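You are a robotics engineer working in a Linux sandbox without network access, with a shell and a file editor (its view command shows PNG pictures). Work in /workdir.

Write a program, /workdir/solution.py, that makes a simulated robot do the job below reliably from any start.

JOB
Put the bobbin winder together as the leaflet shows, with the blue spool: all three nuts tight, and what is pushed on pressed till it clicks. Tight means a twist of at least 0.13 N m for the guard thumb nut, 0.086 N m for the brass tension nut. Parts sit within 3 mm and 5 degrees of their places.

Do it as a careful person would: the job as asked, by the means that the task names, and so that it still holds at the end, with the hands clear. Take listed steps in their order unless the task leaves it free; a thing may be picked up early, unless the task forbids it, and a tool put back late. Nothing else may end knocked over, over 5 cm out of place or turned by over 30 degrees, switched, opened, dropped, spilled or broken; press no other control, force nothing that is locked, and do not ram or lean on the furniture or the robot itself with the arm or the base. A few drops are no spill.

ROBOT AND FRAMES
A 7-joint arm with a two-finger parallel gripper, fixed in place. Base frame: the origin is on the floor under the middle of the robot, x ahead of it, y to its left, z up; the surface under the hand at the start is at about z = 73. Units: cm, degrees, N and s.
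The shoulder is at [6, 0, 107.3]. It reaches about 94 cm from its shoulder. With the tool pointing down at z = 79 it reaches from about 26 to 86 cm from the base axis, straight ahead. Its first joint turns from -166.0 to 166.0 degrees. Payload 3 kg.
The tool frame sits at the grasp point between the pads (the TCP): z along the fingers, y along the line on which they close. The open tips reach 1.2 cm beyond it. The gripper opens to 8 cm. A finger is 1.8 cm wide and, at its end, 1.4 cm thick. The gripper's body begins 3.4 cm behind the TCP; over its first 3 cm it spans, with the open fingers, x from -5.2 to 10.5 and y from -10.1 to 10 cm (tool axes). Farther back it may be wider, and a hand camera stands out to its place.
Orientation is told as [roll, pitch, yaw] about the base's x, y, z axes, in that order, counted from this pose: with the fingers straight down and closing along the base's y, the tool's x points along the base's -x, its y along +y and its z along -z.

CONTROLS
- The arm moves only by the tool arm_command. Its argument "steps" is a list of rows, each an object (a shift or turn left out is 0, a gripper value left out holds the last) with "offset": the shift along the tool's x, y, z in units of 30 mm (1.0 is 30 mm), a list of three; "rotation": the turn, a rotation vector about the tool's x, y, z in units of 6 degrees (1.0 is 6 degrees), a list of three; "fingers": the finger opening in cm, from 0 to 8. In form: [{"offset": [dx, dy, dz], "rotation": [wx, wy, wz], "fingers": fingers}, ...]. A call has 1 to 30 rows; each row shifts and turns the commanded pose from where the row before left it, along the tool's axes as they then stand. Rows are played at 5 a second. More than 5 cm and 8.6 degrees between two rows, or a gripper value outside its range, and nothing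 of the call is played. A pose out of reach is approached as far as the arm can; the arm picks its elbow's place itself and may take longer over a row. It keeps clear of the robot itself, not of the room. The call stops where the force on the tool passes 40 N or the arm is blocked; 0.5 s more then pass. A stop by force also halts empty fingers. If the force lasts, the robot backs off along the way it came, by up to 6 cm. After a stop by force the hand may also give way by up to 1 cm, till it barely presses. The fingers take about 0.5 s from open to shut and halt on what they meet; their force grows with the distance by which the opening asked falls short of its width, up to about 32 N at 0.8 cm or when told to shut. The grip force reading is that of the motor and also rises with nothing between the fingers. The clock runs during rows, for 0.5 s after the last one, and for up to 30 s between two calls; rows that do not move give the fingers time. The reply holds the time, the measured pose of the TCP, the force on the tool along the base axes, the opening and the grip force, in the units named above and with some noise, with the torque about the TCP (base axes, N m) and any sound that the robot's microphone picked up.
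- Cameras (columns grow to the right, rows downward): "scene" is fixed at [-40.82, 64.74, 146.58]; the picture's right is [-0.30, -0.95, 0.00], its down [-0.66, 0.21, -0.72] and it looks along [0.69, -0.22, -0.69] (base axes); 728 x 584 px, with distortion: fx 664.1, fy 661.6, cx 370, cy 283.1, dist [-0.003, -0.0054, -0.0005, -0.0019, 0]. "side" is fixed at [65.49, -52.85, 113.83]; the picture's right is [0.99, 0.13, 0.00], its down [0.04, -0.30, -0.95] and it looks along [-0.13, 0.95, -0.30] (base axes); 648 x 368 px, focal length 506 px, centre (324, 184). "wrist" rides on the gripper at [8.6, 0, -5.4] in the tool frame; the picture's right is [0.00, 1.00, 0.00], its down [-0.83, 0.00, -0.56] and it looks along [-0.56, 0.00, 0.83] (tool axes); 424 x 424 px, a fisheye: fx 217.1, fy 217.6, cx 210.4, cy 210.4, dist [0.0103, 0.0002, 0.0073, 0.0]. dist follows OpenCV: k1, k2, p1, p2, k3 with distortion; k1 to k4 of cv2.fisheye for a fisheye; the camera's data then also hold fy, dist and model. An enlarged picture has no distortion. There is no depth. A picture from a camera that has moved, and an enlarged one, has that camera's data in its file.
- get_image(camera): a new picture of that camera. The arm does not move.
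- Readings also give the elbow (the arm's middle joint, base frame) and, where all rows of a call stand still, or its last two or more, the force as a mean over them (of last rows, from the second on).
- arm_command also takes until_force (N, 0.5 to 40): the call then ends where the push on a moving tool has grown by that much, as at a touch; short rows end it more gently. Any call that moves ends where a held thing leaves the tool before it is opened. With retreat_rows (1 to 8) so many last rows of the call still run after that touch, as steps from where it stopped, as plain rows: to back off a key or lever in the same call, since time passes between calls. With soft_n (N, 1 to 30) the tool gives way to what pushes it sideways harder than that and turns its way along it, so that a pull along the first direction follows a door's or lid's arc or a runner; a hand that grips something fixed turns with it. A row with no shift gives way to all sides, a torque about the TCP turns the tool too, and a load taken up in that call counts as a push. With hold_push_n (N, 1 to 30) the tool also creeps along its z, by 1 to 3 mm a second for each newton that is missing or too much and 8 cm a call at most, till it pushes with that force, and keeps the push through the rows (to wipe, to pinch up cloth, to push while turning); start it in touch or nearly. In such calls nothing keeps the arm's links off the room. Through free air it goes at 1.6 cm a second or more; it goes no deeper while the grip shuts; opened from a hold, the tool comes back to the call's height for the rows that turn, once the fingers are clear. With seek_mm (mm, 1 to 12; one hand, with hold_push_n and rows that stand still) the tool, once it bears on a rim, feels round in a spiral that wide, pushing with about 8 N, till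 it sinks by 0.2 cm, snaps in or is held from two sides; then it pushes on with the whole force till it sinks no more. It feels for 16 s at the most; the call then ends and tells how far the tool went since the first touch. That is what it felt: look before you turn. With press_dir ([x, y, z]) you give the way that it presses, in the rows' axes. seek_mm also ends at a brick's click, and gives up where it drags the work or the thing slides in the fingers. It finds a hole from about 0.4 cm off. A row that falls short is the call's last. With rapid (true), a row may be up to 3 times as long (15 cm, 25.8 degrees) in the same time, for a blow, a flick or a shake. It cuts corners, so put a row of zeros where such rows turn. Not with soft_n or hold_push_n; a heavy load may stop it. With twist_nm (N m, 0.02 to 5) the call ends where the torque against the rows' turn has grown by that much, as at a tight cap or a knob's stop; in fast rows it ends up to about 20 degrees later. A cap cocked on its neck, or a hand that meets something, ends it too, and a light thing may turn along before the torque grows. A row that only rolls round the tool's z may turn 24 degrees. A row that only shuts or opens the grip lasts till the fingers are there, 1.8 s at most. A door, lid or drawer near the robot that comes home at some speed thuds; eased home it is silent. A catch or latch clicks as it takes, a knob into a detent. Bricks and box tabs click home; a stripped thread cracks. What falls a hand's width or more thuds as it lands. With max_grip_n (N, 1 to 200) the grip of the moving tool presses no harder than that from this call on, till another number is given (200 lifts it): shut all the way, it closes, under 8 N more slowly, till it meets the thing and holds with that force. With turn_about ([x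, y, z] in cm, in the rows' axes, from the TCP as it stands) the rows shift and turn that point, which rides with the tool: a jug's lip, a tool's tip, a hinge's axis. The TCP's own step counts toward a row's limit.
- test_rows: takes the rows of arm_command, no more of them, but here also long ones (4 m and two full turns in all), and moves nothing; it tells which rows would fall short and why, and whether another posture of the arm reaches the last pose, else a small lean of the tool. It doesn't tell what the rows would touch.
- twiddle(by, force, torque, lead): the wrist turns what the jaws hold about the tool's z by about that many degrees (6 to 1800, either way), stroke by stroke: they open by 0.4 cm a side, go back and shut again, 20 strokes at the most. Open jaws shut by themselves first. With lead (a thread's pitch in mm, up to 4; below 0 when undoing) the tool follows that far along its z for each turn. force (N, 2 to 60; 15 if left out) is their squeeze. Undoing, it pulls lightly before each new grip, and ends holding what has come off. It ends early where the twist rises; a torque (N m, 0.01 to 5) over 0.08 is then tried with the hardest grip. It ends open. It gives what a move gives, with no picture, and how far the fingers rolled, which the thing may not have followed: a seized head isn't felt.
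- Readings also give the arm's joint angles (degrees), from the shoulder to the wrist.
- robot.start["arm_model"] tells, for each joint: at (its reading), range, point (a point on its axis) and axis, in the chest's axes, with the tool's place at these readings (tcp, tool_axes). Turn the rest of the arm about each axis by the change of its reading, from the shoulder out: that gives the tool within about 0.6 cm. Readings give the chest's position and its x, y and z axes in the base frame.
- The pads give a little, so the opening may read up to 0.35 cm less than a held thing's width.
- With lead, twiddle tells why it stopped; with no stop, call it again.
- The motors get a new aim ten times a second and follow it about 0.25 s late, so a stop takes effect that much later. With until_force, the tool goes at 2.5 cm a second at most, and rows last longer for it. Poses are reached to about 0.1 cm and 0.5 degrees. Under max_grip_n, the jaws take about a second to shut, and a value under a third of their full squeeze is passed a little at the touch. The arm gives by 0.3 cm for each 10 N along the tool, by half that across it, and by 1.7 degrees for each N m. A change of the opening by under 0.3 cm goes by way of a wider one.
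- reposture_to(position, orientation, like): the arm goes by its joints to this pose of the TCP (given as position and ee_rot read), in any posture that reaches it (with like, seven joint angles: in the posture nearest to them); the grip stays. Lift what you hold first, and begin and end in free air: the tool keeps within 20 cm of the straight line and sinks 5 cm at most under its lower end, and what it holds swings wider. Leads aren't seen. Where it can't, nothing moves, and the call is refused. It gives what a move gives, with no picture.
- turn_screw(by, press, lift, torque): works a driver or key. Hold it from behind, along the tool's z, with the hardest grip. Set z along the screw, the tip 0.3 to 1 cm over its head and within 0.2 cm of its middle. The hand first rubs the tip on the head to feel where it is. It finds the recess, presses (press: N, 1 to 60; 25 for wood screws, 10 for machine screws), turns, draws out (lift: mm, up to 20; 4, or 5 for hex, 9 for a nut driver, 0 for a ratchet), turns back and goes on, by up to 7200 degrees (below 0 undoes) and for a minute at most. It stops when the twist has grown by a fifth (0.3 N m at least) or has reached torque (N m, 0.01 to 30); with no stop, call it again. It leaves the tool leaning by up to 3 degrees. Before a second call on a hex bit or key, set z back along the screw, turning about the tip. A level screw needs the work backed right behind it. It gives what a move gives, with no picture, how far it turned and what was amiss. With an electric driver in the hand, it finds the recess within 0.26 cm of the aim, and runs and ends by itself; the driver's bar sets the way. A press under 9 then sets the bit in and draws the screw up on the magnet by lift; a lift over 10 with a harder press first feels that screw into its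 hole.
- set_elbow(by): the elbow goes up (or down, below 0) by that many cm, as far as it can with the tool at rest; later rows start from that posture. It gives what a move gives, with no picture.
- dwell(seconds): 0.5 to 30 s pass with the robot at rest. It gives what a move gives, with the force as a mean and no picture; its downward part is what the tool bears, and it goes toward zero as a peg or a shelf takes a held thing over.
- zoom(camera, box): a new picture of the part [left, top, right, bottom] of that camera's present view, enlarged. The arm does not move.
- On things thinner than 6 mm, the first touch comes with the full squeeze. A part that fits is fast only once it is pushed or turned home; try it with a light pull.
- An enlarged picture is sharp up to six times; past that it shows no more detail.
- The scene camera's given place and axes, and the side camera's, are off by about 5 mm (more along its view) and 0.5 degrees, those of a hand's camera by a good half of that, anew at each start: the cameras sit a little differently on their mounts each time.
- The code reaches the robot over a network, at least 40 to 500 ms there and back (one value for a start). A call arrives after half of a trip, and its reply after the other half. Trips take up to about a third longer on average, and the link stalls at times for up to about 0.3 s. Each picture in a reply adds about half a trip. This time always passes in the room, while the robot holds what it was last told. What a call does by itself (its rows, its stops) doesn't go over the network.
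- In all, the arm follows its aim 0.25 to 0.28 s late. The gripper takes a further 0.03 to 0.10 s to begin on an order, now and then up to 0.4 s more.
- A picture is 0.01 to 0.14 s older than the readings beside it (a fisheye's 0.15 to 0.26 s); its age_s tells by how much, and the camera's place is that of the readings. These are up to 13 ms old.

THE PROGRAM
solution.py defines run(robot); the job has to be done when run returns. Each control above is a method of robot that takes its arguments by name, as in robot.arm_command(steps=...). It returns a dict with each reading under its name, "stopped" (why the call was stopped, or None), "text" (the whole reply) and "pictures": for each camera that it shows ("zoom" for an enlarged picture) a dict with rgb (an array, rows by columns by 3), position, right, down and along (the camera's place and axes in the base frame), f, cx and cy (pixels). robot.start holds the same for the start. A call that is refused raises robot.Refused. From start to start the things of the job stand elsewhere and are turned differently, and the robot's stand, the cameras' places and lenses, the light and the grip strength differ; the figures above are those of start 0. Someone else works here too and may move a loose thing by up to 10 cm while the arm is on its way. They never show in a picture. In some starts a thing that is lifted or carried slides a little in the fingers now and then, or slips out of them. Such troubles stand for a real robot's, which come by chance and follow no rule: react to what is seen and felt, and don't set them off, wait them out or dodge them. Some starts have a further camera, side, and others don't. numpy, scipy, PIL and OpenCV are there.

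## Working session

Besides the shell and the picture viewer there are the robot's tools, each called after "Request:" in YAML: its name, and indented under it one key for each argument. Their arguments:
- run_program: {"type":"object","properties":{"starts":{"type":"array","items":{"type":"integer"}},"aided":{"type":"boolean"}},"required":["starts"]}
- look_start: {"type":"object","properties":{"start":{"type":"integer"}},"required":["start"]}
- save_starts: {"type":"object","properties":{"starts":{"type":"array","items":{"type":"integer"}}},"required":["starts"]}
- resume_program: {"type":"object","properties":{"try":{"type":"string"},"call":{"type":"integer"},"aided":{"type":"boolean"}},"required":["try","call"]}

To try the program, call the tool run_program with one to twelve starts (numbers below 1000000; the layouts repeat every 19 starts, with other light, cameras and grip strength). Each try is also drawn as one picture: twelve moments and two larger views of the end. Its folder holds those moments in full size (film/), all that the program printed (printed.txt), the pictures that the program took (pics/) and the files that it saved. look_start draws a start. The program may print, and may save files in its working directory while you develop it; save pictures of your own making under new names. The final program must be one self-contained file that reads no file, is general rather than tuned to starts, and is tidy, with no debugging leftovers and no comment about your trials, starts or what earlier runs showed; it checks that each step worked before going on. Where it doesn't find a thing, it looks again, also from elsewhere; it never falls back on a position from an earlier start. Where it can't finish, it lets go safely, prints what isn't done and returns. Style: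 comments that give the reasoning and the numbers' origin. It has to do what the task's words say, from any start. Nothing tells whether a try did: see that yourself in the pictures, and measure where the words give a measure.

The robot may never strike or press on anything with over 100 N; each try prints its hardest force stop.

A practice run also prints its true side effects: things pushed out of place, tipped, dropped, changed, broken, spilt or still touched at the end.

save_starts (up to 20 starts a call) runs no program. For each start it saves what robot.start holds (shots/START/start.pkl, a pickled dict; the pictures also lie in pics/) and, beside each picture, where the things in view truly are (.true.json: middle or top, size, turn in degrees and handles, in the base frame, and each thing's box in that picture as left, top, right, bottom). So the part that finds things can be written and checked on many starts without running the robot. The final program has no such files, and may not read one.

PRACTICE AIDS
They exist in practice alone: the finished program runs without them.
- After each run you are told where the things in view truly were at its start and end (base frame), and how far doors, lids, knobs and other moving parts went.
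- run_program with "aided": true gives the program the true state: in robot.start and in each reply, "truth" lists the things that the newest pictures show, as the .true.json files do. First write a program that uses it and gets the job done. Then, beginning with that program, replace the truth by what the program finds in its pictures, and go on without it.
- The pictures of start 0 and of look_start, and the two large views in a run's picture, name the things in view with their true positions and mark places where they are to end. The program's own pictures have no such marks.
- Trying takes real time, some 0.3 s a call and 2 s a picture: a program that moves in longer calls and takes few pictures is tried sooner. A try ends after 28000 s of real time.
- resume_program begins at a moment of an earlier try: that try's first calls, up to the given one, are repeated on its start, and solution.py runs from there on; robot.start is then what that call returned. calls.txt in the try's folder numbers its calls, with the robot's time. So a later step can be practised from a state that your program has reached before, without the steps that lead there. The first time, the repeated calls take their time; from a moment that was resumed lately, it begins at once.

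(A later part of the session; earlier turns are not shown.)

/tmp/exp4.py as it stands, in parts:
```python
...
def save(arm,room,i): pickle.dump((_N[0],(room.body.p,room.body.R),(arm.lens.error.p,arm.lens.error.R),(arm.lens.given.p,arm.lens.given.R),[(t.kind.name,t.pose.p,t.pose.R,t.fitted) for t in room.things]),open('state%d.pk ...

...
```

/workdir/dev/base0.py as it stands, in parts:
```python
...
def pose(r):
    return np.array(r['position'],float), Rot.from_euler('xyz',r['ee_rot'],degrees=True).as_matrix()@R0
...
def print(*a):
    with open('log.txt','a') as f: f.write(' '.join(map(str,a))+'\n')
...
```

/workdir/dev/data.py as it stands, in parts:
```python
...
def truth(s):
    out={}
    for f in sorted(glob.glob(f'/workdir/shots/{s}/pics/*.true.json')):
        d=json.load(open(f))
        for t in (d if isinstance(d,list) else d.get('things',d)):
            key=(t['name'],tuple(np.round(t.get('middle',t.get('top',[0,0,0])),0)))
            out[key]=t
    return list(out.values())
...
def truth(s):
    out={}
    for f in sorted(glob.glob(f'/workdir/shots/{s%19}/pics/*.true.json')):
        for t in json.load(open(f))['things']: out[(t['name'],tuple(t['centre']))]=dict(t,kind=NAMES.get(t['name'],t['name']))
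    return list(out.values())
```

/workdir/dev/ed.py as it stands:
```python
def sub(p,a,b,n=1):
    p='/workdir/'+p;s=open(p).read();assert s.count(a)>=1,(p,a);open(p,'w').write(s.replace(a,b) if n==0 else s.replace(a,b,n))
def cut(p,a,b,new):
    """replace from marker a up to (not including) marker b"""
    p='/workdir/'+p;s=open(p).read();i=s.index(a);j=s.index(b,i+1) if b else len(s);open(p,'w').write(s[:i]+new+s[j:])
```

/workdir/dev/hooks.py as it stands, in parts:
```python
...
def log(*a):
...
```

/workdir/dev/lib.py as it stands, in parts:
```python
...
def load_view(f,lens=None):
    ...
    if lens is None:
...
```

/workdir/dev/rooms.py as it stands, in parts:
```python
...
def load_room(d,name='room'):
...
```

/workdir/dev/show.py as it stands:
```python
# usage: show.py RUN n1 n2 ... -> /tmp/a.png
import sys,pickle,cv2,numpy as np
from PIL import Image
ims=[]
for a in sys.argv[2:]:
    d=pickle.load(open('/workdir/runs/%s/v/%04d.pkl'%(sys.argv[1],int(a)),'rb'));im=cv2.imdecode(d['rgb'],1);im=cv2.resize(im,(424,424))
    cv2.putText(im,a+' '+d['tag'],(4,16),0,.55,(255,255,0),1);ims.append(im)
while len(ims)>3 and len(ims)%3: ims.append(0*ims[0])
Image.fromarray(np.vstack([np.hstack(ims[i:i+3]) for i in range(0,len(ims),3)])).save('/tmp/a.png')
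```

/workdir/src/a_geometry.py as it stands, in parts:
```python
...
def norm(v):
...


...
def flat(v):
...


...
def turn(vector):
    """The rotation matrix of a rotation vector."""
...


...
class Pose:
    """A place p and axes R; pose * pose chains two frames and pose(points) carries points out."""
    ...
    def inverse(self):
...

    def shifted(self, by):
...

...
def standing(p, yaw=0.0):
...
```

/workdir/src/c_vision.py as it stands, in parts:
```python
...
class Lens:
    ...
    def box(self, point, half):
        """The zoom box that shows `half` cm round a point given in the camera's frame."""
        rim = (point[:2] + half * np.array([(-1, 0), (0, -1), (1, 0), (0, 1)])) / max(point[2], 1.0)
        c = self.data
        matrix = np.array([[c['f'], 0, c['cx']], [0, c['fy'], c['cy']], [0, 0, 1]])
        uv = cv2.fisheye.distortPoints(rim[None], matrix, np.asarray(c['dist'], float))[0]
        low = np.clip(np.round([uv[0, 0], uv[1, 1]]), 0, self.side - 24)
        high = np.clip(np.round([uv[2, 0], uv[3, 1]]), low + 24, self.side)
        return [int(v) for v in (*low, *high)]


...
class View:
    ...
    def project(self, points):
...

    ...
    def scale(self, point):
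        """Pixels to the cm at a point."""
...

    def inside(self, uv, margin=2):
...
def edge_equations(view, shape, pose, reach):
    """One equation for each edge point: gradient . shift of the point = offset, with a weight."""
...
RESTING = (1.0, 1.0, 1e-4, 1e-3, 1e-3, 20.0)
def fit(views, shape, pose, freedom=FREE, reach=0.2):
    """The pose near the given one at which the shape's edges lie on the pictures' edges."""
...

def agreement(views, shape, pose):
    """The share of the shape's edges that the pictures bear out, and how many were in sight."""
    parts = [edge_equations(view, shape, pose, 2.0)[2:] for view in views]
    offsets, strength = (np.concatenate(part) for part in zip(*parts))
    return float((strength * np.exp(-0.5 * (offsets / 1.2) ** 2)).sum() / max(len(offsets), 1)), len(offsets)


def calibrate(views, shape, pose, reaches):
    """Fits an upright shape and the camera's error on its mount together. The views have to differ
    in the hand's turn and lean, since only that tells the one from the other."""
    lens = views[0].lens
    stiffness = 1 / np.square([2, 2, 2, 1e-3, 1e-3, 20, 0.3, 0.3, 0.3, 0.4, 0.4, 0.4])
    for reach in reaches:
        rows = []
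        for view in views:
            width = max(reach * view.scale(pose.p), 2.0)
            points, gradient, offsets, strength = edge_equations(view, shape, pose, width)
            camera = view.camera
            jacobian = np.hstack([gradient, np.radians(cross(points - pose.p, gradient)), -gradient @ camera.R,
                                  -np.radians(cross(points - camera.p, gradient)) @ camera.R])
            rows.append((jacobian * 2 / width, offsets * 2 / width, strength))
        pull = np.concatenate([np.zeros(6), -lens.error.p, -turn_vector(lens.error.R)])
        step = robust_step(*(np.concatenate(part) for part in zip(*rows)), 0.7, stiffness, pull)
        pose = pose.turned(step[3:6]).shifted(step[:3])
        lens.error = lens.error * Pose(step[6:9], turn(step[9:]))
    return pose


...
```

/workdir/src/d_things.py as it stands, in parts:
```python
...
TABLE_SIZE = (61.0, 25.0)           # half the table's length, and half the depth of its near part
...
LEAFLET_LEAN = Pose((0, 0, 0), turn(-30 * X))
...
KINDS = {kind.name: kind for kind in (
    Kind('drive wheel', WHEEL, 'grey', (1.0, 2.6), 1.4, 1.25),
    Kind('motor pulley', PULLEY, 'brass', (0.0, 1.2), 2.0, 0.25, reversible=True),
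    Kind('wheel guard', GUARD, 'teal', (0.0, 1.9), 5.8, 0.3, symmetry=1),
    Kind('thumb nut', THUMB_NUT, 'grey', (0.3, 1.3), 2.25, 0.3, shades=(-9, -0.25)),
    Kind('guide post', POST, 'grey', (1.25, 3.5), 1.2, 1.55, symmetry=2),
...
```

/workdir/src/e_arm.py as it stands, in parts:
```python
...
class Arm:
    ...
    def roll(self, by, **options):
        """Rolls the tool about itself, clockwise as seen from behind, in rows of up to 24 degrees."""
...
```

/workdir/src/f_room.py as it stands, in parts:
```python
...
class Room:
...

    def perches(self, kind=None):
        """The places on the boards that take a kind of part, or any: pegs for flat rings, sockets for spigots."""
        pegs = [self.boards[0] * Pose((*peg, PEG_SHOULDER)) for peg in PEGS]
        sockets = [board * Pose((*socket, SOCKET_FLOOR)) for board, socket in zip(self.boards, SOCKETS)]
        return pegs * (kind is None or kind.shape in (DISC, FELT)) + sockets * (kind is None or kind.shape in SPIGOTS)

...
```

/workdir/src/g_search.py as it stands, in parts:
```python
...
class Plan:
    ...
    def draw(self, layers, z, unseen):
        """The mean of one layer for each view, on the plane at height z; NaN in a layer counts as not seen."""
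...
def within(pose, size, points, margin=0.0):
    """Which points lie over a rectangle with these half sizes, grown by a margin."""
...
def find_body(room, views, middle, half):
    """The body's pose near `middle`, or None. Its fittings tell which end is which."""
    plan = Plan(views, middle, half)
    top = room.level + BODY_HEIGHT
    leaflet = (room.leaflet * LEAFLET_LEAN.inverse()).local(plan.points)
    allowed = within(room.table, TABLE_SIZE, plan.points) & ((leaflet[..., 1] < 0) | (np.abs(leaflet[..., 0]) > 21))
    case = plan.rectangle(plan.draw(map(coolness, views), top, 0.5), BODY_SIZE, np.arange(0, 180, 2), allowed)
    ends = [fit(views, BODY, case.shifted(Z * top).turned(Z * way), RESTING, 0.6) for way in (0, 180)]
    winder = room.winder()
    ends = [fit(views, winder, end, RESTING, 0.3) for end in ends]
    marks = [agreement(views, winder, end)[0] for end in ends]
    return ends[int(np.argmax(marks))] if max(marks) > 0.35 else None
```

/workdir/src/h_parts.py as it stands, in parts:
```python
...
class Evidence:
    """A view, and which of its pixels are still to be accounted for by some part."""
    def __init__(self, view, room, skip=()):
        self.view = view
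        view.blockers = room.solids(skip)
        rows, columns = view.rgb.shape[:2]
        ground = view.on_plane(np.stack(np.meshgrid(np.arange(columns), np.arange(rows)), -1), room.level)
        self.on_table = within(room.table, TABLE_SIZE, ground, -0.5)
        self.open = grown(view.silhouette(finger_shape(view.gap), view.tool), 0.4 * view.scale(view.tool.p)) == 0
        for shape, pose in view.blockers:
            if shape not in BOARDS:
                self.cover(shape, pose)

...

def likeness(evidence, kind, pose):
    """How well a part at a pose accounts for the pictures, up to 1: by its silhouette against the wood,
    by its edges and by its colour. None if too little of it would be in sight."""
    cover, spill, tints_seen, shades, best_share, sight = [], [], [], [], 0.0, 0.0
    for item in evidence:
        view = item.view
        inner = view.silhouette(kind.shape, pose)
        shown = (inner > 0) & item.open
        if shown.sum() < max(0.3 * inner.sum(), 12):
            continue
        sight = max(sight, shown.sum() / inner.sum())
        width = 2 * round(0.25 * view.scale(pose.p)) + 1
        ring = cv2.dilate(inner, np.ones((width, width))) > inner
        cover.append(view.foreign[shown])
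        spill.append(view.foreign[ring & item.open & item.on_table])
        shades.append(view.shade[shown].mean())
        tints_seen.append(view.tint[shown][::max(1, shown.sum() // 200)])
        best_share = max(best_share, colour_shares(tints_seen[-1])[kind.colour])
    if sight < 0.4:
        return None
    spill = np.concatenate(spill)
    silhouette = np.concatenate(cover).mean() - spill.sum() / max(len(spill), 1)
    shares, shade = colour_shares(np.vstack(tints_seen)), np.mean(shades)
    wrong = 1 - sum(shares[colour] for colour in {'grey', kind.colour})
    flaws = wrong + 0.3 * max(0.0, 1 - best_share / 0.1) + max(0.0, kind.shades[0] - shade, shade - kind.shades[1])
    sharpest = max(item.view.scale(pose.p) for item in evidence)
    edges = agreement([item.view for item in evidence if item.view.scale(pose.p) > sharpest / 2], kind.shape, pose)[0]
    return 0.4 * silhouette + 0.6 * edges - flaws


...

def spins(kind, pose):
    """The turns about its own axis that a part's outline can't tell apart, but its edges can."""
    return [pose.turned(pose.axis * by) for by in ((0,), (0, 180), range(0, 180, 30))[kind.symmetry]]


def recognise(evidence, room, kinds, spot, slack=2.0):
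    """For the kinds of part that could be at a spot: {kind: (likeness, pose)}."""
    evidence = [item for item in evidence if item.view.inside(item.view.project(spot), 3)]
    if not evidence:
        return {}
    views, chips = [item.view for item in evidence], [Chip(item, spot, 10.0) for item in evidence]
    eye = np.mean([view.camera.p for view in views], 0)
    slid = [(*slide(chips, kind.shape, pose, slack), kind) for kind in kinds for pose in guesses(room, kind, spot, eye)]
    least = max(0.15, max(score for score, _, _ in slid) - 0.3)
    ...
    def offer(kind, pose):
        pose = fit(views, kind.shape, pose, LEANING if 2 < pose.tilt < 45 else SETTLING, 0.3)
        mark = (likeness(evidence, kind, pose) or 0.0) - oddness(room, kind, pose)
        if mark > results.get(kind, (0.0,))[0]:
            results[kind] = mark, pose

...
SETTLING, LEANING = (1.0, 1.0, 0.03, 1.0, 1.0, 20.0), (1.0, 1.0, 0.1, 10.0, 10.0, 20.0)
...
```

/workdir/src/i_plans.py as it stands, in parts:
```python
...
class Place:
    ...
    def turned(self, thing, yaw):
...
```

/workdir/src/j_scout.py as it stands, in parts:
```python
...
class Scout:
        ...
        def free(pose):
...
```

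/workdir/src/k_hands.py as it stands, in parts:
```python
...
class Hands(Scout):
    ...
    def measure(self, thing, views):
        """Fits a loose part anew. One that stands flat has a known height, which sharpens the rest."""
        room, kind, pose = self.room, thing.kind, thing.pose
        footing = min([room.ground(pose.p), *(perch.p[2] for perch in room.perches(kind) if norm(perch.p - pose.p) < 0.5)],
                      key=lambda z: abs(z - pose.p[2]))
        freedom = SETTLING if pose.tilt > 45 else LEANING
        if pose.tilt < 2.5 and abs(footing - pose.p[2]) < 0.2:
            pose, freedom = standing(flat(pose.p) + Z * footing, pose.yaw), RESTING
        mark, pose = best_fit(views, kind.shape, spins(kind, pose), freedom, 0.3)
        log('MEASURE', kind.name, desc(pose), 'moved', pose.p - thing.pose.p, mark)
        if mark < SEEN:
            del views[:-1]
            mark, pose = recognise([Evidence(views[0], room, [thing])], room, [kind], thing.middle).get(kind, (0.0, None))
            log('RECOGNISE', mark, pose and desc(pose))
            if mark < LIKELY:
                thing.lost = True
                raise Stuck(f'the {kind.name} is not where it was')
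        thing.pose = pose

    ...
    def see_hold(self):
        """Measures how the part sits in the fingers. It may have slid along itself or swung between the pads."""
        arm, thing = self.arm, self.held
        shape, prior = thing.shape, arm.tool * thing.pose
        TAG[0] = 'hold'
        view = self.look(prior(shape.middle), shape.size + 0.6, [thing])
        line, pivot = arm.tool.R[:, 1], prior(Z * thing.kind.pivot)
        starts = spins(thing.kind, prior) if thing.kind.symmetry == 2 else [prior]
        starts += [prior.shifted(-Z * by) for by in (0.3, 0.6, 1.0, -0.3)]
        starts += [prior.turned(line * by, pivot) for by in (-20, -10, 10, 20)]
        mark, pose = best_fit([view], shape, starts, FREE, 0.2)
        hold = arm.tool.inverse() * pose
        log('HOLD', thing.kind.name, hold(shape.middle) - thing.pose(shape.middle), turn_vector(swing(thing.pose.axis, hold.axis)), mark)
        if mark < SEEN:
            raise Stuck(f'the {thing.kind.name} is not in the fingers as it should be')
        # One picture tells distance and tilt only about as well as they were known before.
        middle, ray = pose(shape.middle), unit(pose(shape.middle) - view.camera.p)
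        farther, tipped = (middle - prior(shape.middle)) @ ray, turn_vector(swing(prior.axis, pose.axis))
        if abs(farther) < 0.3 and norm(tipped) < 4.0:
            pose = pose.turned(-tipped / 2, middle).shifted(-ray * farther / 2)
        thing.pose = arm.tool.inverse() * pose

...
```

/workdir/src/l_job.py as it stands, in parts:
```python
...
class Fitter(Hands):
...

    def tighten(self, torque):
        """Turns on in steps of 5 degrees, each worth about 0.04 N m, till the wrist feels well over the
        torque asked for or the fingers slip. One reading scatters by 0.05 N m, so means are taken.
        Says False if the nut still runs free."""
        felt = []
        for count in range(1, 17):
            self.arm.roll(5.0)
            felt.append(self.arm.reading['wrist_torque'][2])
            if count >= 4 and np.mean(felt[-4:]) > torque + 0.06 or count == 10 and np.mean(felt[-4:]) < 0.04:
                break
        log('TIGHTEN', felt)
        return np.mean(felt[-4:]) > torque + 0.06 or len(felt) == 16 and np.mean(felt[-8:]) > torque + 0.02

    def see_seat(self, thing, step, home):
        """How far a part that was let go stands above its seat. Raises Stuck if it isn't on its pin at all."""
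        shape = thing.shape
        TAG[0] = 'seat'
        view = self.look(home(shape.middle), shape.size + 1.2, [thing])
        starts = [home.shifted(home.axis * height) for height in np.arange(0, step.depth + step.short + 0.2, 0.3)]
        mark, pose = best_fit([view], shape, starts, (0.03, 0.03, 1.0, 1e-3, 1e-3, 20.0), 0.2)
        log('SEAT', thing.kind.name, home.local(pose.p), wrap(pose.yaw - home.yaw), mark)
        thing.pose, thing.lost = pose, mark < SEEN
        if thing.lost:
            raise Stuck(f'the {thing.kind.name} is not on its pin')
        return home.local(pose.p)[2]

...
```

View /tmp/a.png

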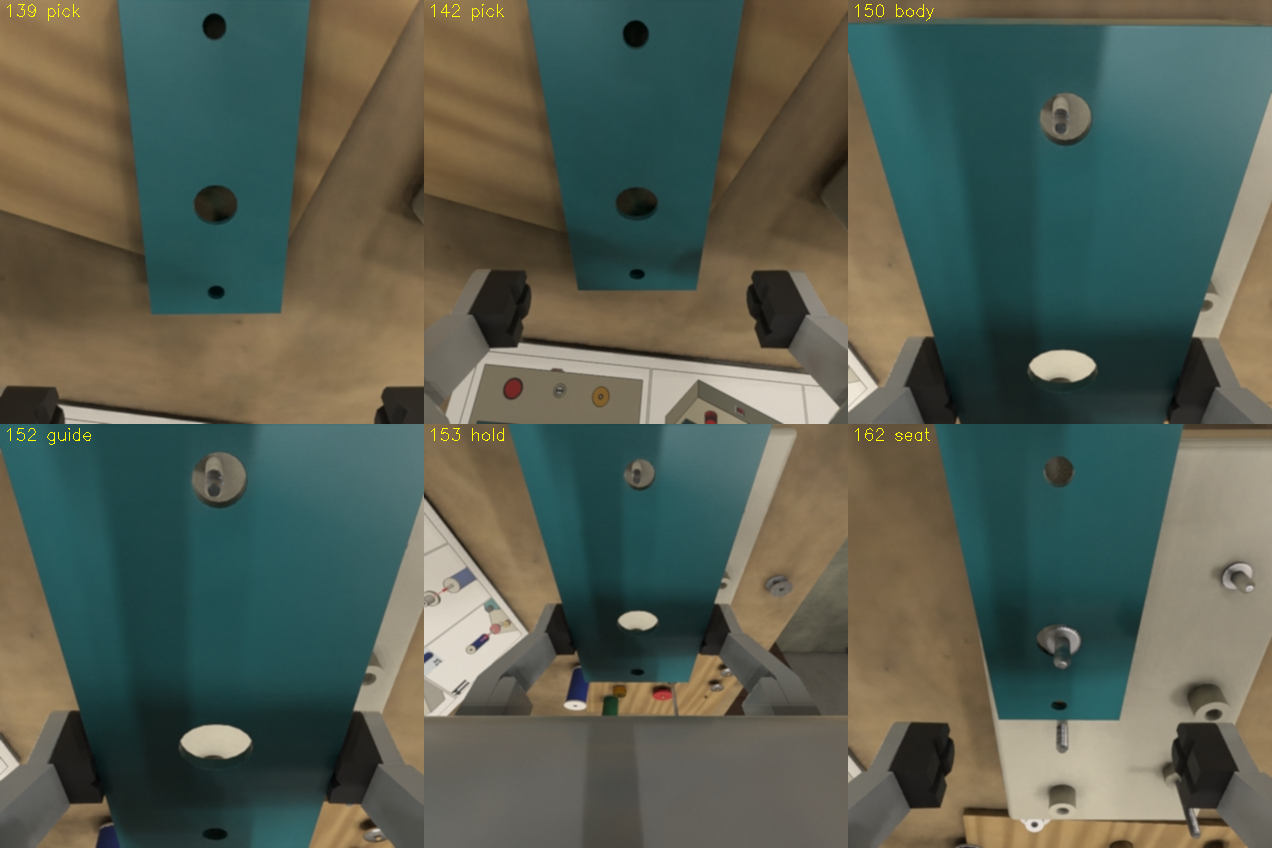

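```bash
cd /workdir && python3 - <<'E'
exec(open('/workdir/dev/ed.py').read())
p='src/c_vision.py'
sub(p,'''        rim = (point[:2] + half * np.array([(-1, 0), (0, -1), (1, 0), (0, 1)])) / max(point[2], 1.0)
''','''        angle = np.degrees(np.arcsin(min(half / norm(point), 0.7)))
        rim = np.array([turn(axis * angle) @ point for axis in (-Y, X, Y, -X)])
        rim = rim[:, :2] / np.maximum(rim[:, 2:], 1.0)
''')
cut(p,"def agreement(","def calibrate(",'''def agreement(views, shape, pose):
    """The share of the shape's edges that the pictures bear out, and how many were in sight. An edge
    counts within about a pixel, or within 0.2 mm in a picture that is sharper than the shapes are true."""
    marks = []
    for view in views:
        tolerance = max(1.2, 0.02 * view.scale(pose.p))
        _, _, offsets, strength = edge_equations(view, shape, pose, tolerance / 0.6)
        marks += list(strength * np.exp(-0.5 * (offsets / tolerance) ** 2))
    return float(sum(marks) / max(len(marks), 1)), len(marks)


''')
p='src/h_parts.py'
cut(p,"def spins(","def recognise(",'''def spins(kind, pose):
    """The poses that a part's outline hardly tells from this one, but its edges do: the post's eye any way
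    round; the guard end for end, and slid by as much as takes its large hole for the same."""
    if kind.symmetry == 1:
        return [pose.shifted(pose.R[:, 0] * slid).turned(pose.axis * by) for by in (0, 180) for slid in (0, -1, 1, -2, 2)]
    return [pose.turned(pose.axis * by) for by in range(0, 180, 30 if kind.symmetry else 180)]


''')
p='src/k_hands.py'
sub(p,"            pose, freedom = standing(flat(pose.p) + Z * footing, pose.yaw), RESTING\n","            pose, freedom = standing(flat(pose.p) + Z * footing, pose.yaw), RESTING\n            del views[:-1]\n")
sub(p,"        starts = spins(thing.kind, prior) if thing.kind.symmetry == 2 else [prior]\n","        starts = spins(thing.kind, prior)\n")
p='src/l_job.py'
cut(p,"    def tighten(","    def see_seat",'''    def tighten(self, torque):
        """Turns on in steps of 5 degrees, each worth about 0.04 N m, till the wrist has felt well over the
        torque asked for. One reading scatters by 0.04 N m, so means are taken. Weak fingers slip before
        that, and then the hardest that they turned counts. Says False if the nut still runs free."""
        felt, hardest = [], 0.0
        while len(felt) < (16 if hardest > 0.05 else 10) and hardest < torque + 0.07:
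            self.arm.roll(5.0)
            felt.append(self.arm.reading['wrist_torque'][2])
            hardest = max(hardest, sum(felt[-3:]) / 3)
        log('TIGHTEN', felt)
        return hardest >= torque + 0.07 or np.convolve(felt, np.ones(5) / 5).max() > torque + 0.02

''')
E
dev/build.sh dev/hooks.py; python3 dev/replay.py 018_start5 2>&1 | tail -3 | cut -c1-300; cat dev/replay.py | head -30
```

```text
2262 solution.py
exec(open('/workdir/dev/rooms.py').read())
import time
TAG=[''];VERB=[0]
def log(*a):
    if VERB[0]: print(*a)
def replay(d):
    vs,lens=load_run(d);room=load_room(d)
    room.loose=Room().loose;room.mounted=[]
    sweep=[v for v in vs if v.tag=='survey'];sweep=sweep[:18];close=[v for v in vs if v.tag=='seed']
    sc=Scout.__new__(Scout);sc.room=room;sc.held=None
    class A: tool=Pose((40,40,100))
    sc.arm=A();sc.face=lambda *a,**k:None
    def look(p,half,skip=()):
        v=min(close,key=lambda v:norm(flat(v.d['point']-p)));A.tool=v.tool;return v
    sc.look=look
    t=time.time();sc.identify(sweep,room.table.p,66)
    print(d,'%.0fs'%(time.time()-t),check_room(room,int(d.split('start')[1])),flush=True)
    return sc
if sys.argv[0].endswith('replay.py'):
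    VERB[0]=len(sys.argv)>2
    for d in sorted(glob.glob(f'/workdir/runs/{sys.argv[1]}*/room.pkl')): replay(d.split('/')[-2])
```

```bash
cd /workdir && grep -E 'SEED|CAL' runs/018_start1/log.txt | cut -c1-200; python3 - <<'E'
exec(open('/workdir/dev/rooms.py').read())
r=load_room('018_start1','room0')
for t in r.loose: print(t.kind.name,t.lost,t.pose and t.middle,t.pose and round(t.pose.tilt))
print([(t['kind'],t['centre']) for t in truth(1)])
print([ (b.p,b.yaw) for b in r.boards])
E
```

```text
CAL [31.55 45.79 77.28] 53.55 (0.7152307005076631, 6497) [-0.04  0.22  0.22] [-0.06 -0.31  0.09]
SEED [45.16 38.98 74.08] 2.3 [('speed knob', 0.66, 1), ('felt pad', 0.4, 0)]
SEED [56.26 33.58 74.08] 2.8 [('drive wheel', 0.75, 0), ('blue spool', 0.01, 90), ('green spool', 0.01, 90)]
SEED [62.26 28.78 74.08] 1.6 [('thumb nut', 0.56, 0), ('bobbin', 0.54, 2), ('tension disc', 0.41, 1)]
SEED [64.36 23.38 74.08] 1.2 [('tension disc', 0.08, 0)]
SEED [71.86 28.48 74.08] 7.8 [('wheel guard', 0.74, 4)]
SEED [62.86 45.28 74.08] 1.6 [('thumb nut', 0.7, 0), ('bobbin', 0.56, 1), ('tension disc', 0.41, 0)]
SEED [58.36 56.98 74.08] 6.0 [('spool pin', 0.41, 95), ('spring', 0.37, 89), ('guide post', 0.33, 90)]
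SEED [34.36 23.98 74.08] 4.3 [('motor pulley', 0.7, 0), ('brass nut', 0.45, 0)]
SEED [48.76  4.78 74.08] 2.0 [('tension disc', 0.61, 27), ('bobbin', 0.58, 28), ('spool cap', 0.39, 29)]
SEED [14.56 46.48 74.08] 1.3 [('spring', 0.81, 0), ('bobbin', 0.38, 1), ('tension disc', 0.35, 0)]
SEED [ 4.06 55.48 74.08] 1.6 [('tension disc', 0.76, 0), ('bobbin', 0.31, 3), ('spool cap', 0.14, 0)]
SEED [-0.14 59.68 74.08] 1.5 [('tension disc', 0.81, 0), ('bobbin', 0.39, 11), ('brass nut', 0.11, 1)]
SEED [ 3.76 69.28 74.08] 2.6 [('felt pad', 0.74, 0)]
SEED [10.06 62.68 74.08] 1.5 [('spool pin', 0.39, 0), ('guide post', 0.39, 0), ('tension disc', 0.23, 0)]
SEED [19.06 59.68 74.08] 7.4 [('blue spool', 0.61, 90)]
SEED [21.16 68.08 74.08] 2.6 [('spool cap', 0.84, 0), ('bobbin', 0.38, 0), ('drive wheel', 0.21, 127)]
SEED [ 7.66 81.88 74.08] 4.0 [('green spool', 0.74, 0)]
SEED [21.76 54.58 74.08] 1.7 [('brass nut', 0.72, 0)]
SEED [32.26 26.38 74.08] 1.2 [('guide post', 0.5, 0), ('spring', 0.33, 90), ('spool pin', 0.2, 1)]
drive wheel False [56.083 33.692 75.878] 1
motor pulley False [34.625 24.18  74.506] 0
wheel guard False [71.984 28.644 74.398] 4
thumb nut False [61.992 28.926 74.525] 1
thumb nut False [63.015 45.442 73.728] 1
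guide post False [32.411 26.697 75.455] 0
speed knob False [44.954 39.112 73.966] 1
bobbin False [48.742  5.084 74.136] 28
tension disc False [-0.262 59.638 74.859] 0
tension disc False [ 3.905 55.324 74.896] 1
spring False [14.636 46.646 73.782] 0
brass nut False [21.74  54.477 73.751] 1
spool pin False [56.353 55.288 73.755] 95
felt pad False [ 3.718 69.137 74.863] 1
blue spool False [19.245 59.271 74.721] 91
spool cap False [21.018 68.148 74.708] 0
green spool False [ 7.369 79.723 76.459] 1
[('body', [31.5, 45.8, 77.1]), ('drive wheel', [56.1, 33.7, 75.7]), ('wheel guard', [71.8, 28.7, 74.5]), ('tension disc', [3.9, 55.4, 74.8]), ('tension disc', [-0.3, 59.7, 74.8]), ('spring', [14.6, 46.7, 73.7]), ('felt pad', [3.7, 69.2, 74.8]), ('blue spool', [19.2, 59.3, 74.6]), ('motor pulley', [34.6, 24.3, 74.4]), ('thumb nut', [63.0, 45.5, 73.6]), ('thumb nut', [61.9, 29.0, 74.4]), ('bobbin', [48.7, 5.1, 74.0]), ('speed knob', [44.9, 39.2, 73.9]), ('guide post', [32.4, 26.7, 75.4]), ('brass nut', [21.7, 54.6, 73.6]), ('spool pin', [10.0, 62.7, 78.6])]
[(array([ 4.556, 69.801, 73.878]), -45.59895605987603), (array([52.293, 23.074, 73.878]), -45.039515342270434)]
```

```bash
cd /workdir && grep -B1 -E 'SEED \[(58.36|10.06|32.26)' runs/018_start1/log.txt | grep look; python3 dev/show.py 018_start1 $(grep -B1 -E 'SEED \[(58.36|10.06|32.26)' runs/018_start1/log.txt | grep look | sed 's/ *#\([0-9]*\).*/\1/')
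```

```text
   #60 look seed [58.36 56.98 74.08] 7.95
   #74 look seed [10.06 62.68 74.08] 3.53
   #84 look seed [32.26 26.38 74.08] 3.5
```

View /tmp/a.png

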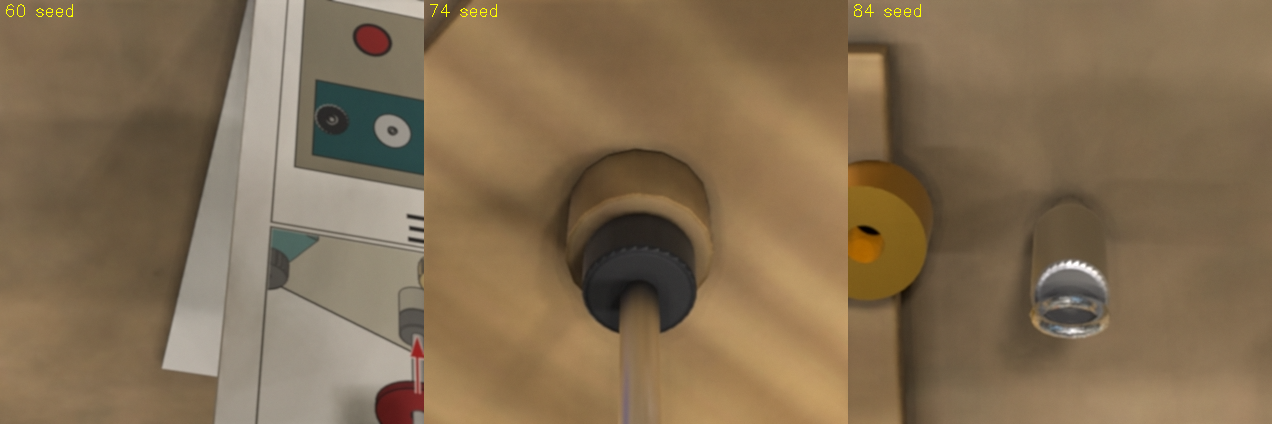

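```bash
cd /workdir && cat > /tmp/p.py <<'E'
exec(open('/workdir/dev/rooms.py').read())
for d in sorted(glob.glob('/workdir/runs/01[78]*')):
    d=d.split('/')[-1];room=load_room(d,'room0');fs=sorted(glob.glob(f'/workdir/runs/{d}/v/*.pkl'))[:80];lens=load_view(fs[-1]).lens
    vs=[load_view(f,lens) for f in fs];room.loose=[]
    for name,perch in (('spool pin',room.perches(KINDS['spool pin'])[0]),):
        k=KINDS[name];close=min((v for v in vs if v.tag=='seed'),key=lambda v:norm(flat(v.d['point']-perch.p)))
        ev=[Evidence(v,room) for v in [close]+vs[:18] if v.inside(v.project(perch.p),3)];V=[e.view for e in ev]
        p=fit(V,k.shape,perch,SETTLING,.3);r=recognise(ev,room,[k],close.d['point'])[k]
        print(d,'perch fit',p.p-perch.p,'like %.2f'%likeness(ev,k,p),'edges %.2f'%agreement([close],k.shape,p)[0],'| rec %.2f'%r[0],r[1].p-p.p,round(r[1].tilt,1),flush=True)
E
python3 /tmp/p.py
```

```text
017_start0 perch fit [ 0.121 -0.001  0.017] like 0.57 edges 0.56 | rec 0.57 [0. 0. 0.] 1.2
017_start3 perch fit [ 0.072 -0.015  0.027] like 0.48 edges 0.50 | rec 0.48 [0. 0. 0.] 1.3
018_start1 perch fit [-0.078  0.043 -0.021] like 0.37 edges 0.26 | rec 0.39 [-0.062 -0.16  -0.046] 0.9
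018_start11 perch fit [-0.012  0.004  0.049] like 0.58 edges 0.77 | rec 0.58 [0. 0. 0.] 0.3
018_start12 perch fit [-0.028 -0.019 -0.011] like 0.68 edges 0.79 | rec 0.68 [0. 0. 0.] 0.3
018_start14 perch fit [-0.097 -0.02   0.   ] like 0.60 edges 0.73 | rec 0.60 [0. 0. 0.] 0.2
018_start2 perch fit [-0.044 -0.033  0.06 ] like 0.68 edges 0.77 | rec 0.68 [0. 0. 0.] 0.4
018_start4 perch fit [0.031 0.009 0.026] like 0.67 edges 0.78 | rec 0.67 [0. 0. 0.] 1.0
018_start5 perch fit [-0.102  0.191  0.011] like 0.52 edges 0.51 | rec 0.52 [0. 0. 0.] 1.2
018_start6 perch fit [ 0.025 -0.024  0.027] like 0.55 edges 0.63 | rec 0.55 [0. 0. 0.] 0.7
018_start7 perch fit [-0.009 -0.009  0.018] like 0.66 edges 0.74 | rec 0.66 [0. 0. 0.] 0.8
018_start8 perch fit [ 0.019  0.017 -0.003] like 0.50 edges 0.50 | rec 0.50 [0. 0. 0.] 0.6
```

```bash
cd /workdir && cat > /tmp/p.py <<'E'
exec(open('/workdir/dev/rooms.py').read())
ims=[]
for d in ('018_start1','018_start8','017_start3'):
    room=load_room(d,'room0');fs=sorted(glob.glob(f'/workdir/runs/{d}/v/*.pkl'))[:80];lens=load_view(fs[-1]).lens
    vs=[load_view(f,lens) for f in fs];room.loose=[]
    name,perch='spool pin',room.perches(KINDS['spool pin'])[0]
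    k=KINDS[name];close=min((v for v in vs if v.tag=='seed'),key=lambda v:norm(flat(v.d['point']-perch.p)))
    ev=[Evidence(v,room) for v in [close]+vs[:18] if v.inside(v.project(perch.p),3)];V=[e.view for e in ev]
    p=fit(V,k.shape,perch,SETTLING,.3);q=fit([close],k.shape,perch,RESTING,.3)
    print(d,p.p-q.p,p.axis,agreement([close],k.shape,q),[(round(v.scale(p.p)),np.round(fit([v],k.shape,q,RESTING,.3).p-q.p,2),round(agreement([v],k.shape,q)[0],2)) for v in V])
    ims.append(draw(close,[(k.shape,p)],1))
from PIL import Image
Image.fromarray(np.hstack(ims)).save('/tmp/a.png')
E
python3 /tmp/p.py
```

```text
018_start1 [ 0.057  0.021 -0.021] [ 0.002 -0.009  1.   ] (0.6682914256820911, 100) [(59, array([-0., -0.,  0.]), 0.67), (9, array([ 0.13,  0.02, -0.  ]), 0.66), (11, array([ 0.11,  0.02, -0.  ]), 0.62), (9, array([ 0.09, -0.01, -0.  ]), 0.72), (12, array([ 0.08, -0.01, -0.  ]), 0.67)]
018_start8 [ 0.005  0.017 -0.003] [-0.008 -0.005  1.   ] (0.6888489471180964, 103) [(60, array([0., 0., 0.]), 0.69), (9, array([ 0.02,  0.05, -0.  ]), 0.88), (11, array([ 0.01,  0.04, -0.  ]), 0.86), (9, array([-0.05, -0.02,  0.  ]), 0.83), (11, array([-0.05, -0.02, -0.  ]), 0.75)]
017_start3 [ 0.001 -0.012  0.027] [-0.015 -0.017  1.   ] (0.6914205928107288, 105) [(59, array([-0.,  0., -0.]), 0.69), (9, array([-0.12,  0.03, -0.  ]), 0.7), (11, array([-0.13,  0.02, -0.  ]), 0.6), (11, array([-0.06,  0.02, -0.  ]), 0.71), (9, array([-0.02, -0.  , -0.  ]), 0.9)]
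```

```bash
cd /workdir && python3 - <<'E'
exec(open('/workdir/dev/ed.py').read())
p='src/h_parts.py'
sub(p,'''        pose = fit(views, kind.shape, pose, LEANING if 2 < pose.tilt < 45 else SETTLING, 0.3)
''','''        pose = fit(views, kind.shape, pose, LEANING if 2 < pose.tilt < 45 else SETTLING, 0.3)
        pose = fit(sharpest(views, spot), kind.shape, pose, RESTING, 0.12)      # far views may be 1 mm off
''')
sub(p,'''    sharpest = max(item.view.scale(pose.p) for item in evidence)
    edges = agreement([item.view for item in evidence if item.view.scale(pose.p) > sharpest / 2], kind.shape, pose)[0]
''','''    edges = agreement(sharpest([item.view for item in evidence], pose.p), kind.shape, pose)[0]
''')
sub(p,'''def likeness(evidence''','''def sharpest(views, point):
    return [view for view in views if view.scale(point) > max(other.scale(point) for other in views) / 2]


def likeness(evidence''')
sub(p,"self.on_table = within(room.table, TABLE_SIZE, ground, -0.5)","self.on_table = within(room.table, TABLE_SIZE, ground, -0.5) & ~room.under_leaflet(ground)")
sub('src/f_room.py','''    def perches(self''','''    def under_leaflet(self, points):
        """Which points lie over the leaflet's foot, a sheet that reaches back from its lower edge."""
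        return within(self.leaflet * LEAFLET_LEAN.inverse() * Pose((0, 12, 0)), (21.5, 12.0), points)

    def perches(self''')
cut('src/g_search.py',"    leaflet = (room.leaflet * LEAFLET_LEAN.inverse()).local","    case = plan","    allowed = within(room.table, TABLE_SIZE, plan.points) & ~room.under_leaflet(plan.points)\n")
E
cat dev/weak.py; (python3 dev/replay.py '018_start1' v > /tmp/r1.txt; python3 dev/replay.py '017' v >> /tmp/r1.txt) & python3 dev/replay.py '018_start[2-8]' v > /tmp/r2.txt; wait; cat /tmp/r1.txt /tmp/r2.txt | python3 dev/weak.py | cut -c1-200
```

```text
import sys,re
for l in sys.stdin:
    if not l.startswith('SEED'): print(l.strip());continue
    r=eval(l[l.index('[(') if '[(' in l else l.rindex('['):])
    if r and r[0][1]>.33 and (r[0][1]<.6 or len(r)>1 and r[0][1]-r[1][1]<.08): print(l[5:22],r[:2])
018_start1 0s LOST drive wheel; LOST motor pulley; LOST wheel guard; LOST thumb nut; LOST thumb nut; LOST guide post; LOST speed knob; LOST bobbin; LOST tension disc; LOST tension disc; LOST spring; L
018_start11 0s LOST drive wheel; LOST motor pulley; LOST wheel guard; LOST thumb nut; LOST thumb nut; LOST guide post; LOST speed knob; LOST bobbin; LOST tension disc; LOST tension disc; LOST spring; 
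018_start12 0s LOST drive wheel; LOST motor pulley; LOST wheel guard; LOST thumb nut; LOST thumb nut; LOST guide post; LOST speed knob; LOST bobbin; LOST tension disc; LOST tension disc; LOST spring; 
018_start14 0s LOST drive wheel; LOST motor pulley; LOST wheel guard; LOST thumb nut; LOST thumb nut; LOST guide post; LOST speed knob; LOST bobbin; LOST tension disc; LOST tension disc; LOST spring; 
017_start0 0s LOST drive wheel; LOST motor pulley; LOST wheel guard; LOST thumb nut; LOST thumb nut; LOST guide post; LOST speed knob; LOST bobbin; LOST tension disc; LOST tension disc; LOST spring; L
017_start3 0s LOST drive wheel; LOST motor pulley; LOST wheel guard; LOST thumb nut; LOST thumb nut; LOST guide post; LOST speed knob; LOST bobbin; LOST tension disc; LOST tension disc; LOST spring; L
018_start2 0s LOST drive wheel; LOST motor pulley; LOST wheel guard; LOST thumb nut; LOST thumb nut; LOST guide post; LOST speed knob; LOST bobbin; LOST tension disc; LOST tension disc; LOST spring; L
018_start4 0s LOST drive wheel; LOST motor pulley; LOST wheel guard; LOST thumb nut; LOST thumb nut; LOST guide post; LOST speed knob; LOST bobbin; LOST tension disc; LOST tension disc; LOST spring; L
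018_start5 0s LOST drive wheel; LOST motor pulley; LOST wheel guard; LOST thumb nut; LOST thumb nut; LOST guide post; LOST speed knob; LOST bobbin; LOST tension disc; LOST tension disc; LOST spring; L
018_start6 0s LOST drive wheel; LOST motor pulley; LOST wheel guard; LOST thumb nut; LOST thumb nut; LOST guide post; LOST speed knob; LOST bobbin; LOST tension disc; LOST tension disc; LOST spring; L
018_start7 0s LOST drive wheel; LOST motor pulley; LOST wheel guard; LOST thumb nut; LOST thumb nut; LOST guide post; LOST speed knob; LOST bobbin; LOST tension disc; LOST tension disc; LOST spring; L
018_start8 0s LOST drive wheel; LOST motor pulley; LOST wheel guard; LOST thumb nut; LOST thumb nut; LOST guide post; LOST speed knob; LOST bobbin; LOST tension disc; LOST tension disc; LOST spring; L
```

```bash
cd /workdir && ls && ls dev src runs | head -120 && cat dev/replay.py && cat dev/build.sh && cat dev/hooks.py && tail -5 /tmp/mon.log
```

```text
__pycache__
dev
pics
runs
shots
solution.py
src
start0
dev:
base0.py
build.sh
chk.py
data.py
digest.py
ed.py
hooks.py
lib.py
mont.py
old
parts_fit.py
pfit.py
plantest.py
replay.py
rooms.py
show.py
weak.py

runs:
002_start0
003_start0
004_start12
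005_start0
006_start0
006_start12
006_start16
006_start2
007_start0
007_start16
007_start2
008_start12
008_start31
009_start12
010_start12
010_start3
010_start31
010_start50
011_start12
011_start3
011_start31
011_start50
012_start12
012_start31
012_start69
013_start0
013_start1
013_start2
013_start3
013_start4
013_start5
013_start6
013_start7
013_start8
013_start9
014_start10
014_start11
014_start12
014_start13
014_start14
014_start15
014_start16
014_start17
014_start18
015_start38
015_start39
015_start40
015_start46
016_start0
016_start12
017_start0
017_start3
018_start1
018_start11
018_start12
018_start14
018_start2
018_start4
018_start5
018_start6
018_start7
018_start8
rooms

src:
a_geometry.py
b_shapes.py
c_vision.py
d_things.py
e_arm.py
f_room.py
g_search.py
h_parts.py
i_plans.py
j_scout.py
k_hands.py
l_job.py
exec(open('/workdir/dev/rooms.py').read())
import time
TAG=[''];VERB=[0]
def log(*a):
    if VERB[0]: print(*a)
def replay(d):
    vs,lens=load_run(d);room=load_room(d,'room0')
    room.loose=Room().loose;room.mounted=[]
    sweep=[v for v in vs if v.tag=='survey'];sweep=sweep[:18];close=[v for v in vs if v.tag=='seed']
    sc=Scout.__new__(Scout);sc.room=room;sc.held=None
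    class A: tool=Pose((40,40,100))
    sc.arm=A();sc.face=lambda *a,**k:None
    def look(p,half,skip=()):
        v=min(close,key=lambda v:norm(flat(v.d['point']-p)));A.tool=v.tool;return v
    sc.look=look
    t=time.time();sc.identify(sweep,room.table.p,66)
    print(d,'%.0fs'%(time.time()-t),check_room(room,int(d.split('start')[1])),flush=True)
    return sc
if sys.argv[0].endswith('replay.py'):
    VERB[0]=len(sys.argv)>2
    for d in sorted(glob.glob(f'/workdir/runs/{sys.argv[1]}*/room0.pkl')): replay(d.split('/')[-2])
#!/bin/bash
# usage: build.sh [extra files...]
cd /workdir; cat src/*.py "$@" > solution.py; python3 -m py_compile solution.py && wc -l solution.py


# ---- development hooks (not in the final program) ----
import pickle, time, os, sys
from PIL import Image
np.set_printoptions(precision=2, suppress=True, linewidth=200)
_T0 = time.time()
def log(*a):
    with open('log.txt', 'a') as f: f.write(' '.join(str(round(x, 2)) if isinstance(x, float) else str(x) for x in a) + '\n')
_N = [0]
def _wrap_arm():
    call0, look0, init0 = Arm.command, Arm.look, Arm.__init__
    def init(self, robot):
        init0(self, robot)
        pickle.dump({k: v for k, v in robot.start.items() if k != 'pictures'} | {'pictures': {'wrist': robot.start['pictures'].get('wrist')}}, open('start.pkl', 'wb'))
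    def call(self, rows, **a):
        stopped = call0(self, rows, **a); r = self.reading; a = dict(steps=rows, **a); control = 'mv'
        _N[0] += 1
        known = ('t', 'position', 'ee_rot', 'ft_force', 'wrist_torque', 'finger_gap', 'grip_force', 'joint angles', 'elbow', 'chest', 'joints allow')
        extra = [l for l in r['text'].split('\n') if not l.startswith(tuple(k + (':' if k not in ('chest', 'joints allow') else '') for k in known))]
        b = {k: (len(v) if k == 'steps' else (round(v, 2) if isinstance(v, float) else v)) for k, v in a.items()}
        f = [s['fingers'] for s in a.get('steps', []) if 'fingers' in s]
        log('   #%d t=%.0f' % (_N[0], r['t']), control.replace('arm_command', 'mv'), b, ('f=%.2f' % f[0]) if f else '', r['position'], r['ee_rot'], 'F', r['ft_force'], 'gap', r['finger_gap'], r['grip_force'], extra or '')
        return stopped
    def look(self, point, half):
        box = self.lens.box((self.tool * self.lens.mount).local(point), half)
        r = self.robot.zoom(camera='wrist', box=box); p = r['pictures']['zoom']
        _N[0] += 1
        v = View(p, self.lens, self.gap); v.n = _N[0]
        os.makedirs('v', exist_ok=True)
        pickle.dump(dict(p, rgb=cv2.imencode('.png', p['rgb'])[1], gap=self.gap, point=np.array(point), half=half, truth=r.get('truth'), tag=TAG[0], wood=self.lens.wood,
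                         error=(self.lens.error.p, self.lens.error.R), given=(self.lens.given.p, self.lens.given.R)), open('v/%04d.pkl' % _N[0], 'wb'))
        log('   #%d look' % _N[0], TAG[0], np.array(point), half)
        return v
    reaches0 = Arm.reaches
    def reaches(self, poses):
        _N[0] += 1; r = reaches0(self, poses); log('   #%d test' % _N[0], r, poses[-1].p); return r
    Arm.command, Arm.look, Arm.__init__, Arm.reaches = call, look, init, reaches
TAG = ['']
_wrap_arm()

def desc(p): return '%s tilt %.1f yaw %.1f' % (np.round(p.p, 2), p.tilt, p.yaw)
def save_room(room, name='room'):
    P = lambda p: None if p is None else (p.p, p.R)
    pickle.dump(dict(n=_N[0], level=room.level, table=P(room.table), leaflet=P(room.leaflet), body=P(room.body), boards=[P(b) for b in room.boards],
                     loose=[(t.kind.name, P(t.pose), t.lost) for t in room.loose], mounted=[(t.kind.name, P(t.pose)) for t in room.mounted]), open(name + '.pkl', 'wb'))
def save_state(f, done):
    log('STEP', done, STEPS[done].kind.name, 'call', _N[0], 't', f.arm.reading['t'], 'cpu', time.process_time())
    save_room(f.room, 'room%d' % done)
    L = f.arm.lens
    pickle.dump(dict(given=(L.given.p, L.given.R), error=(L.error.p, L.error.R), wood=L.wood, data=L.data, side=L.side, facing=f.facing, rounds=f.rounds), open('lens.pkl', 'wb'))tail: cannot open '/tmp/mon.log' for reading: No such file or directory
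```

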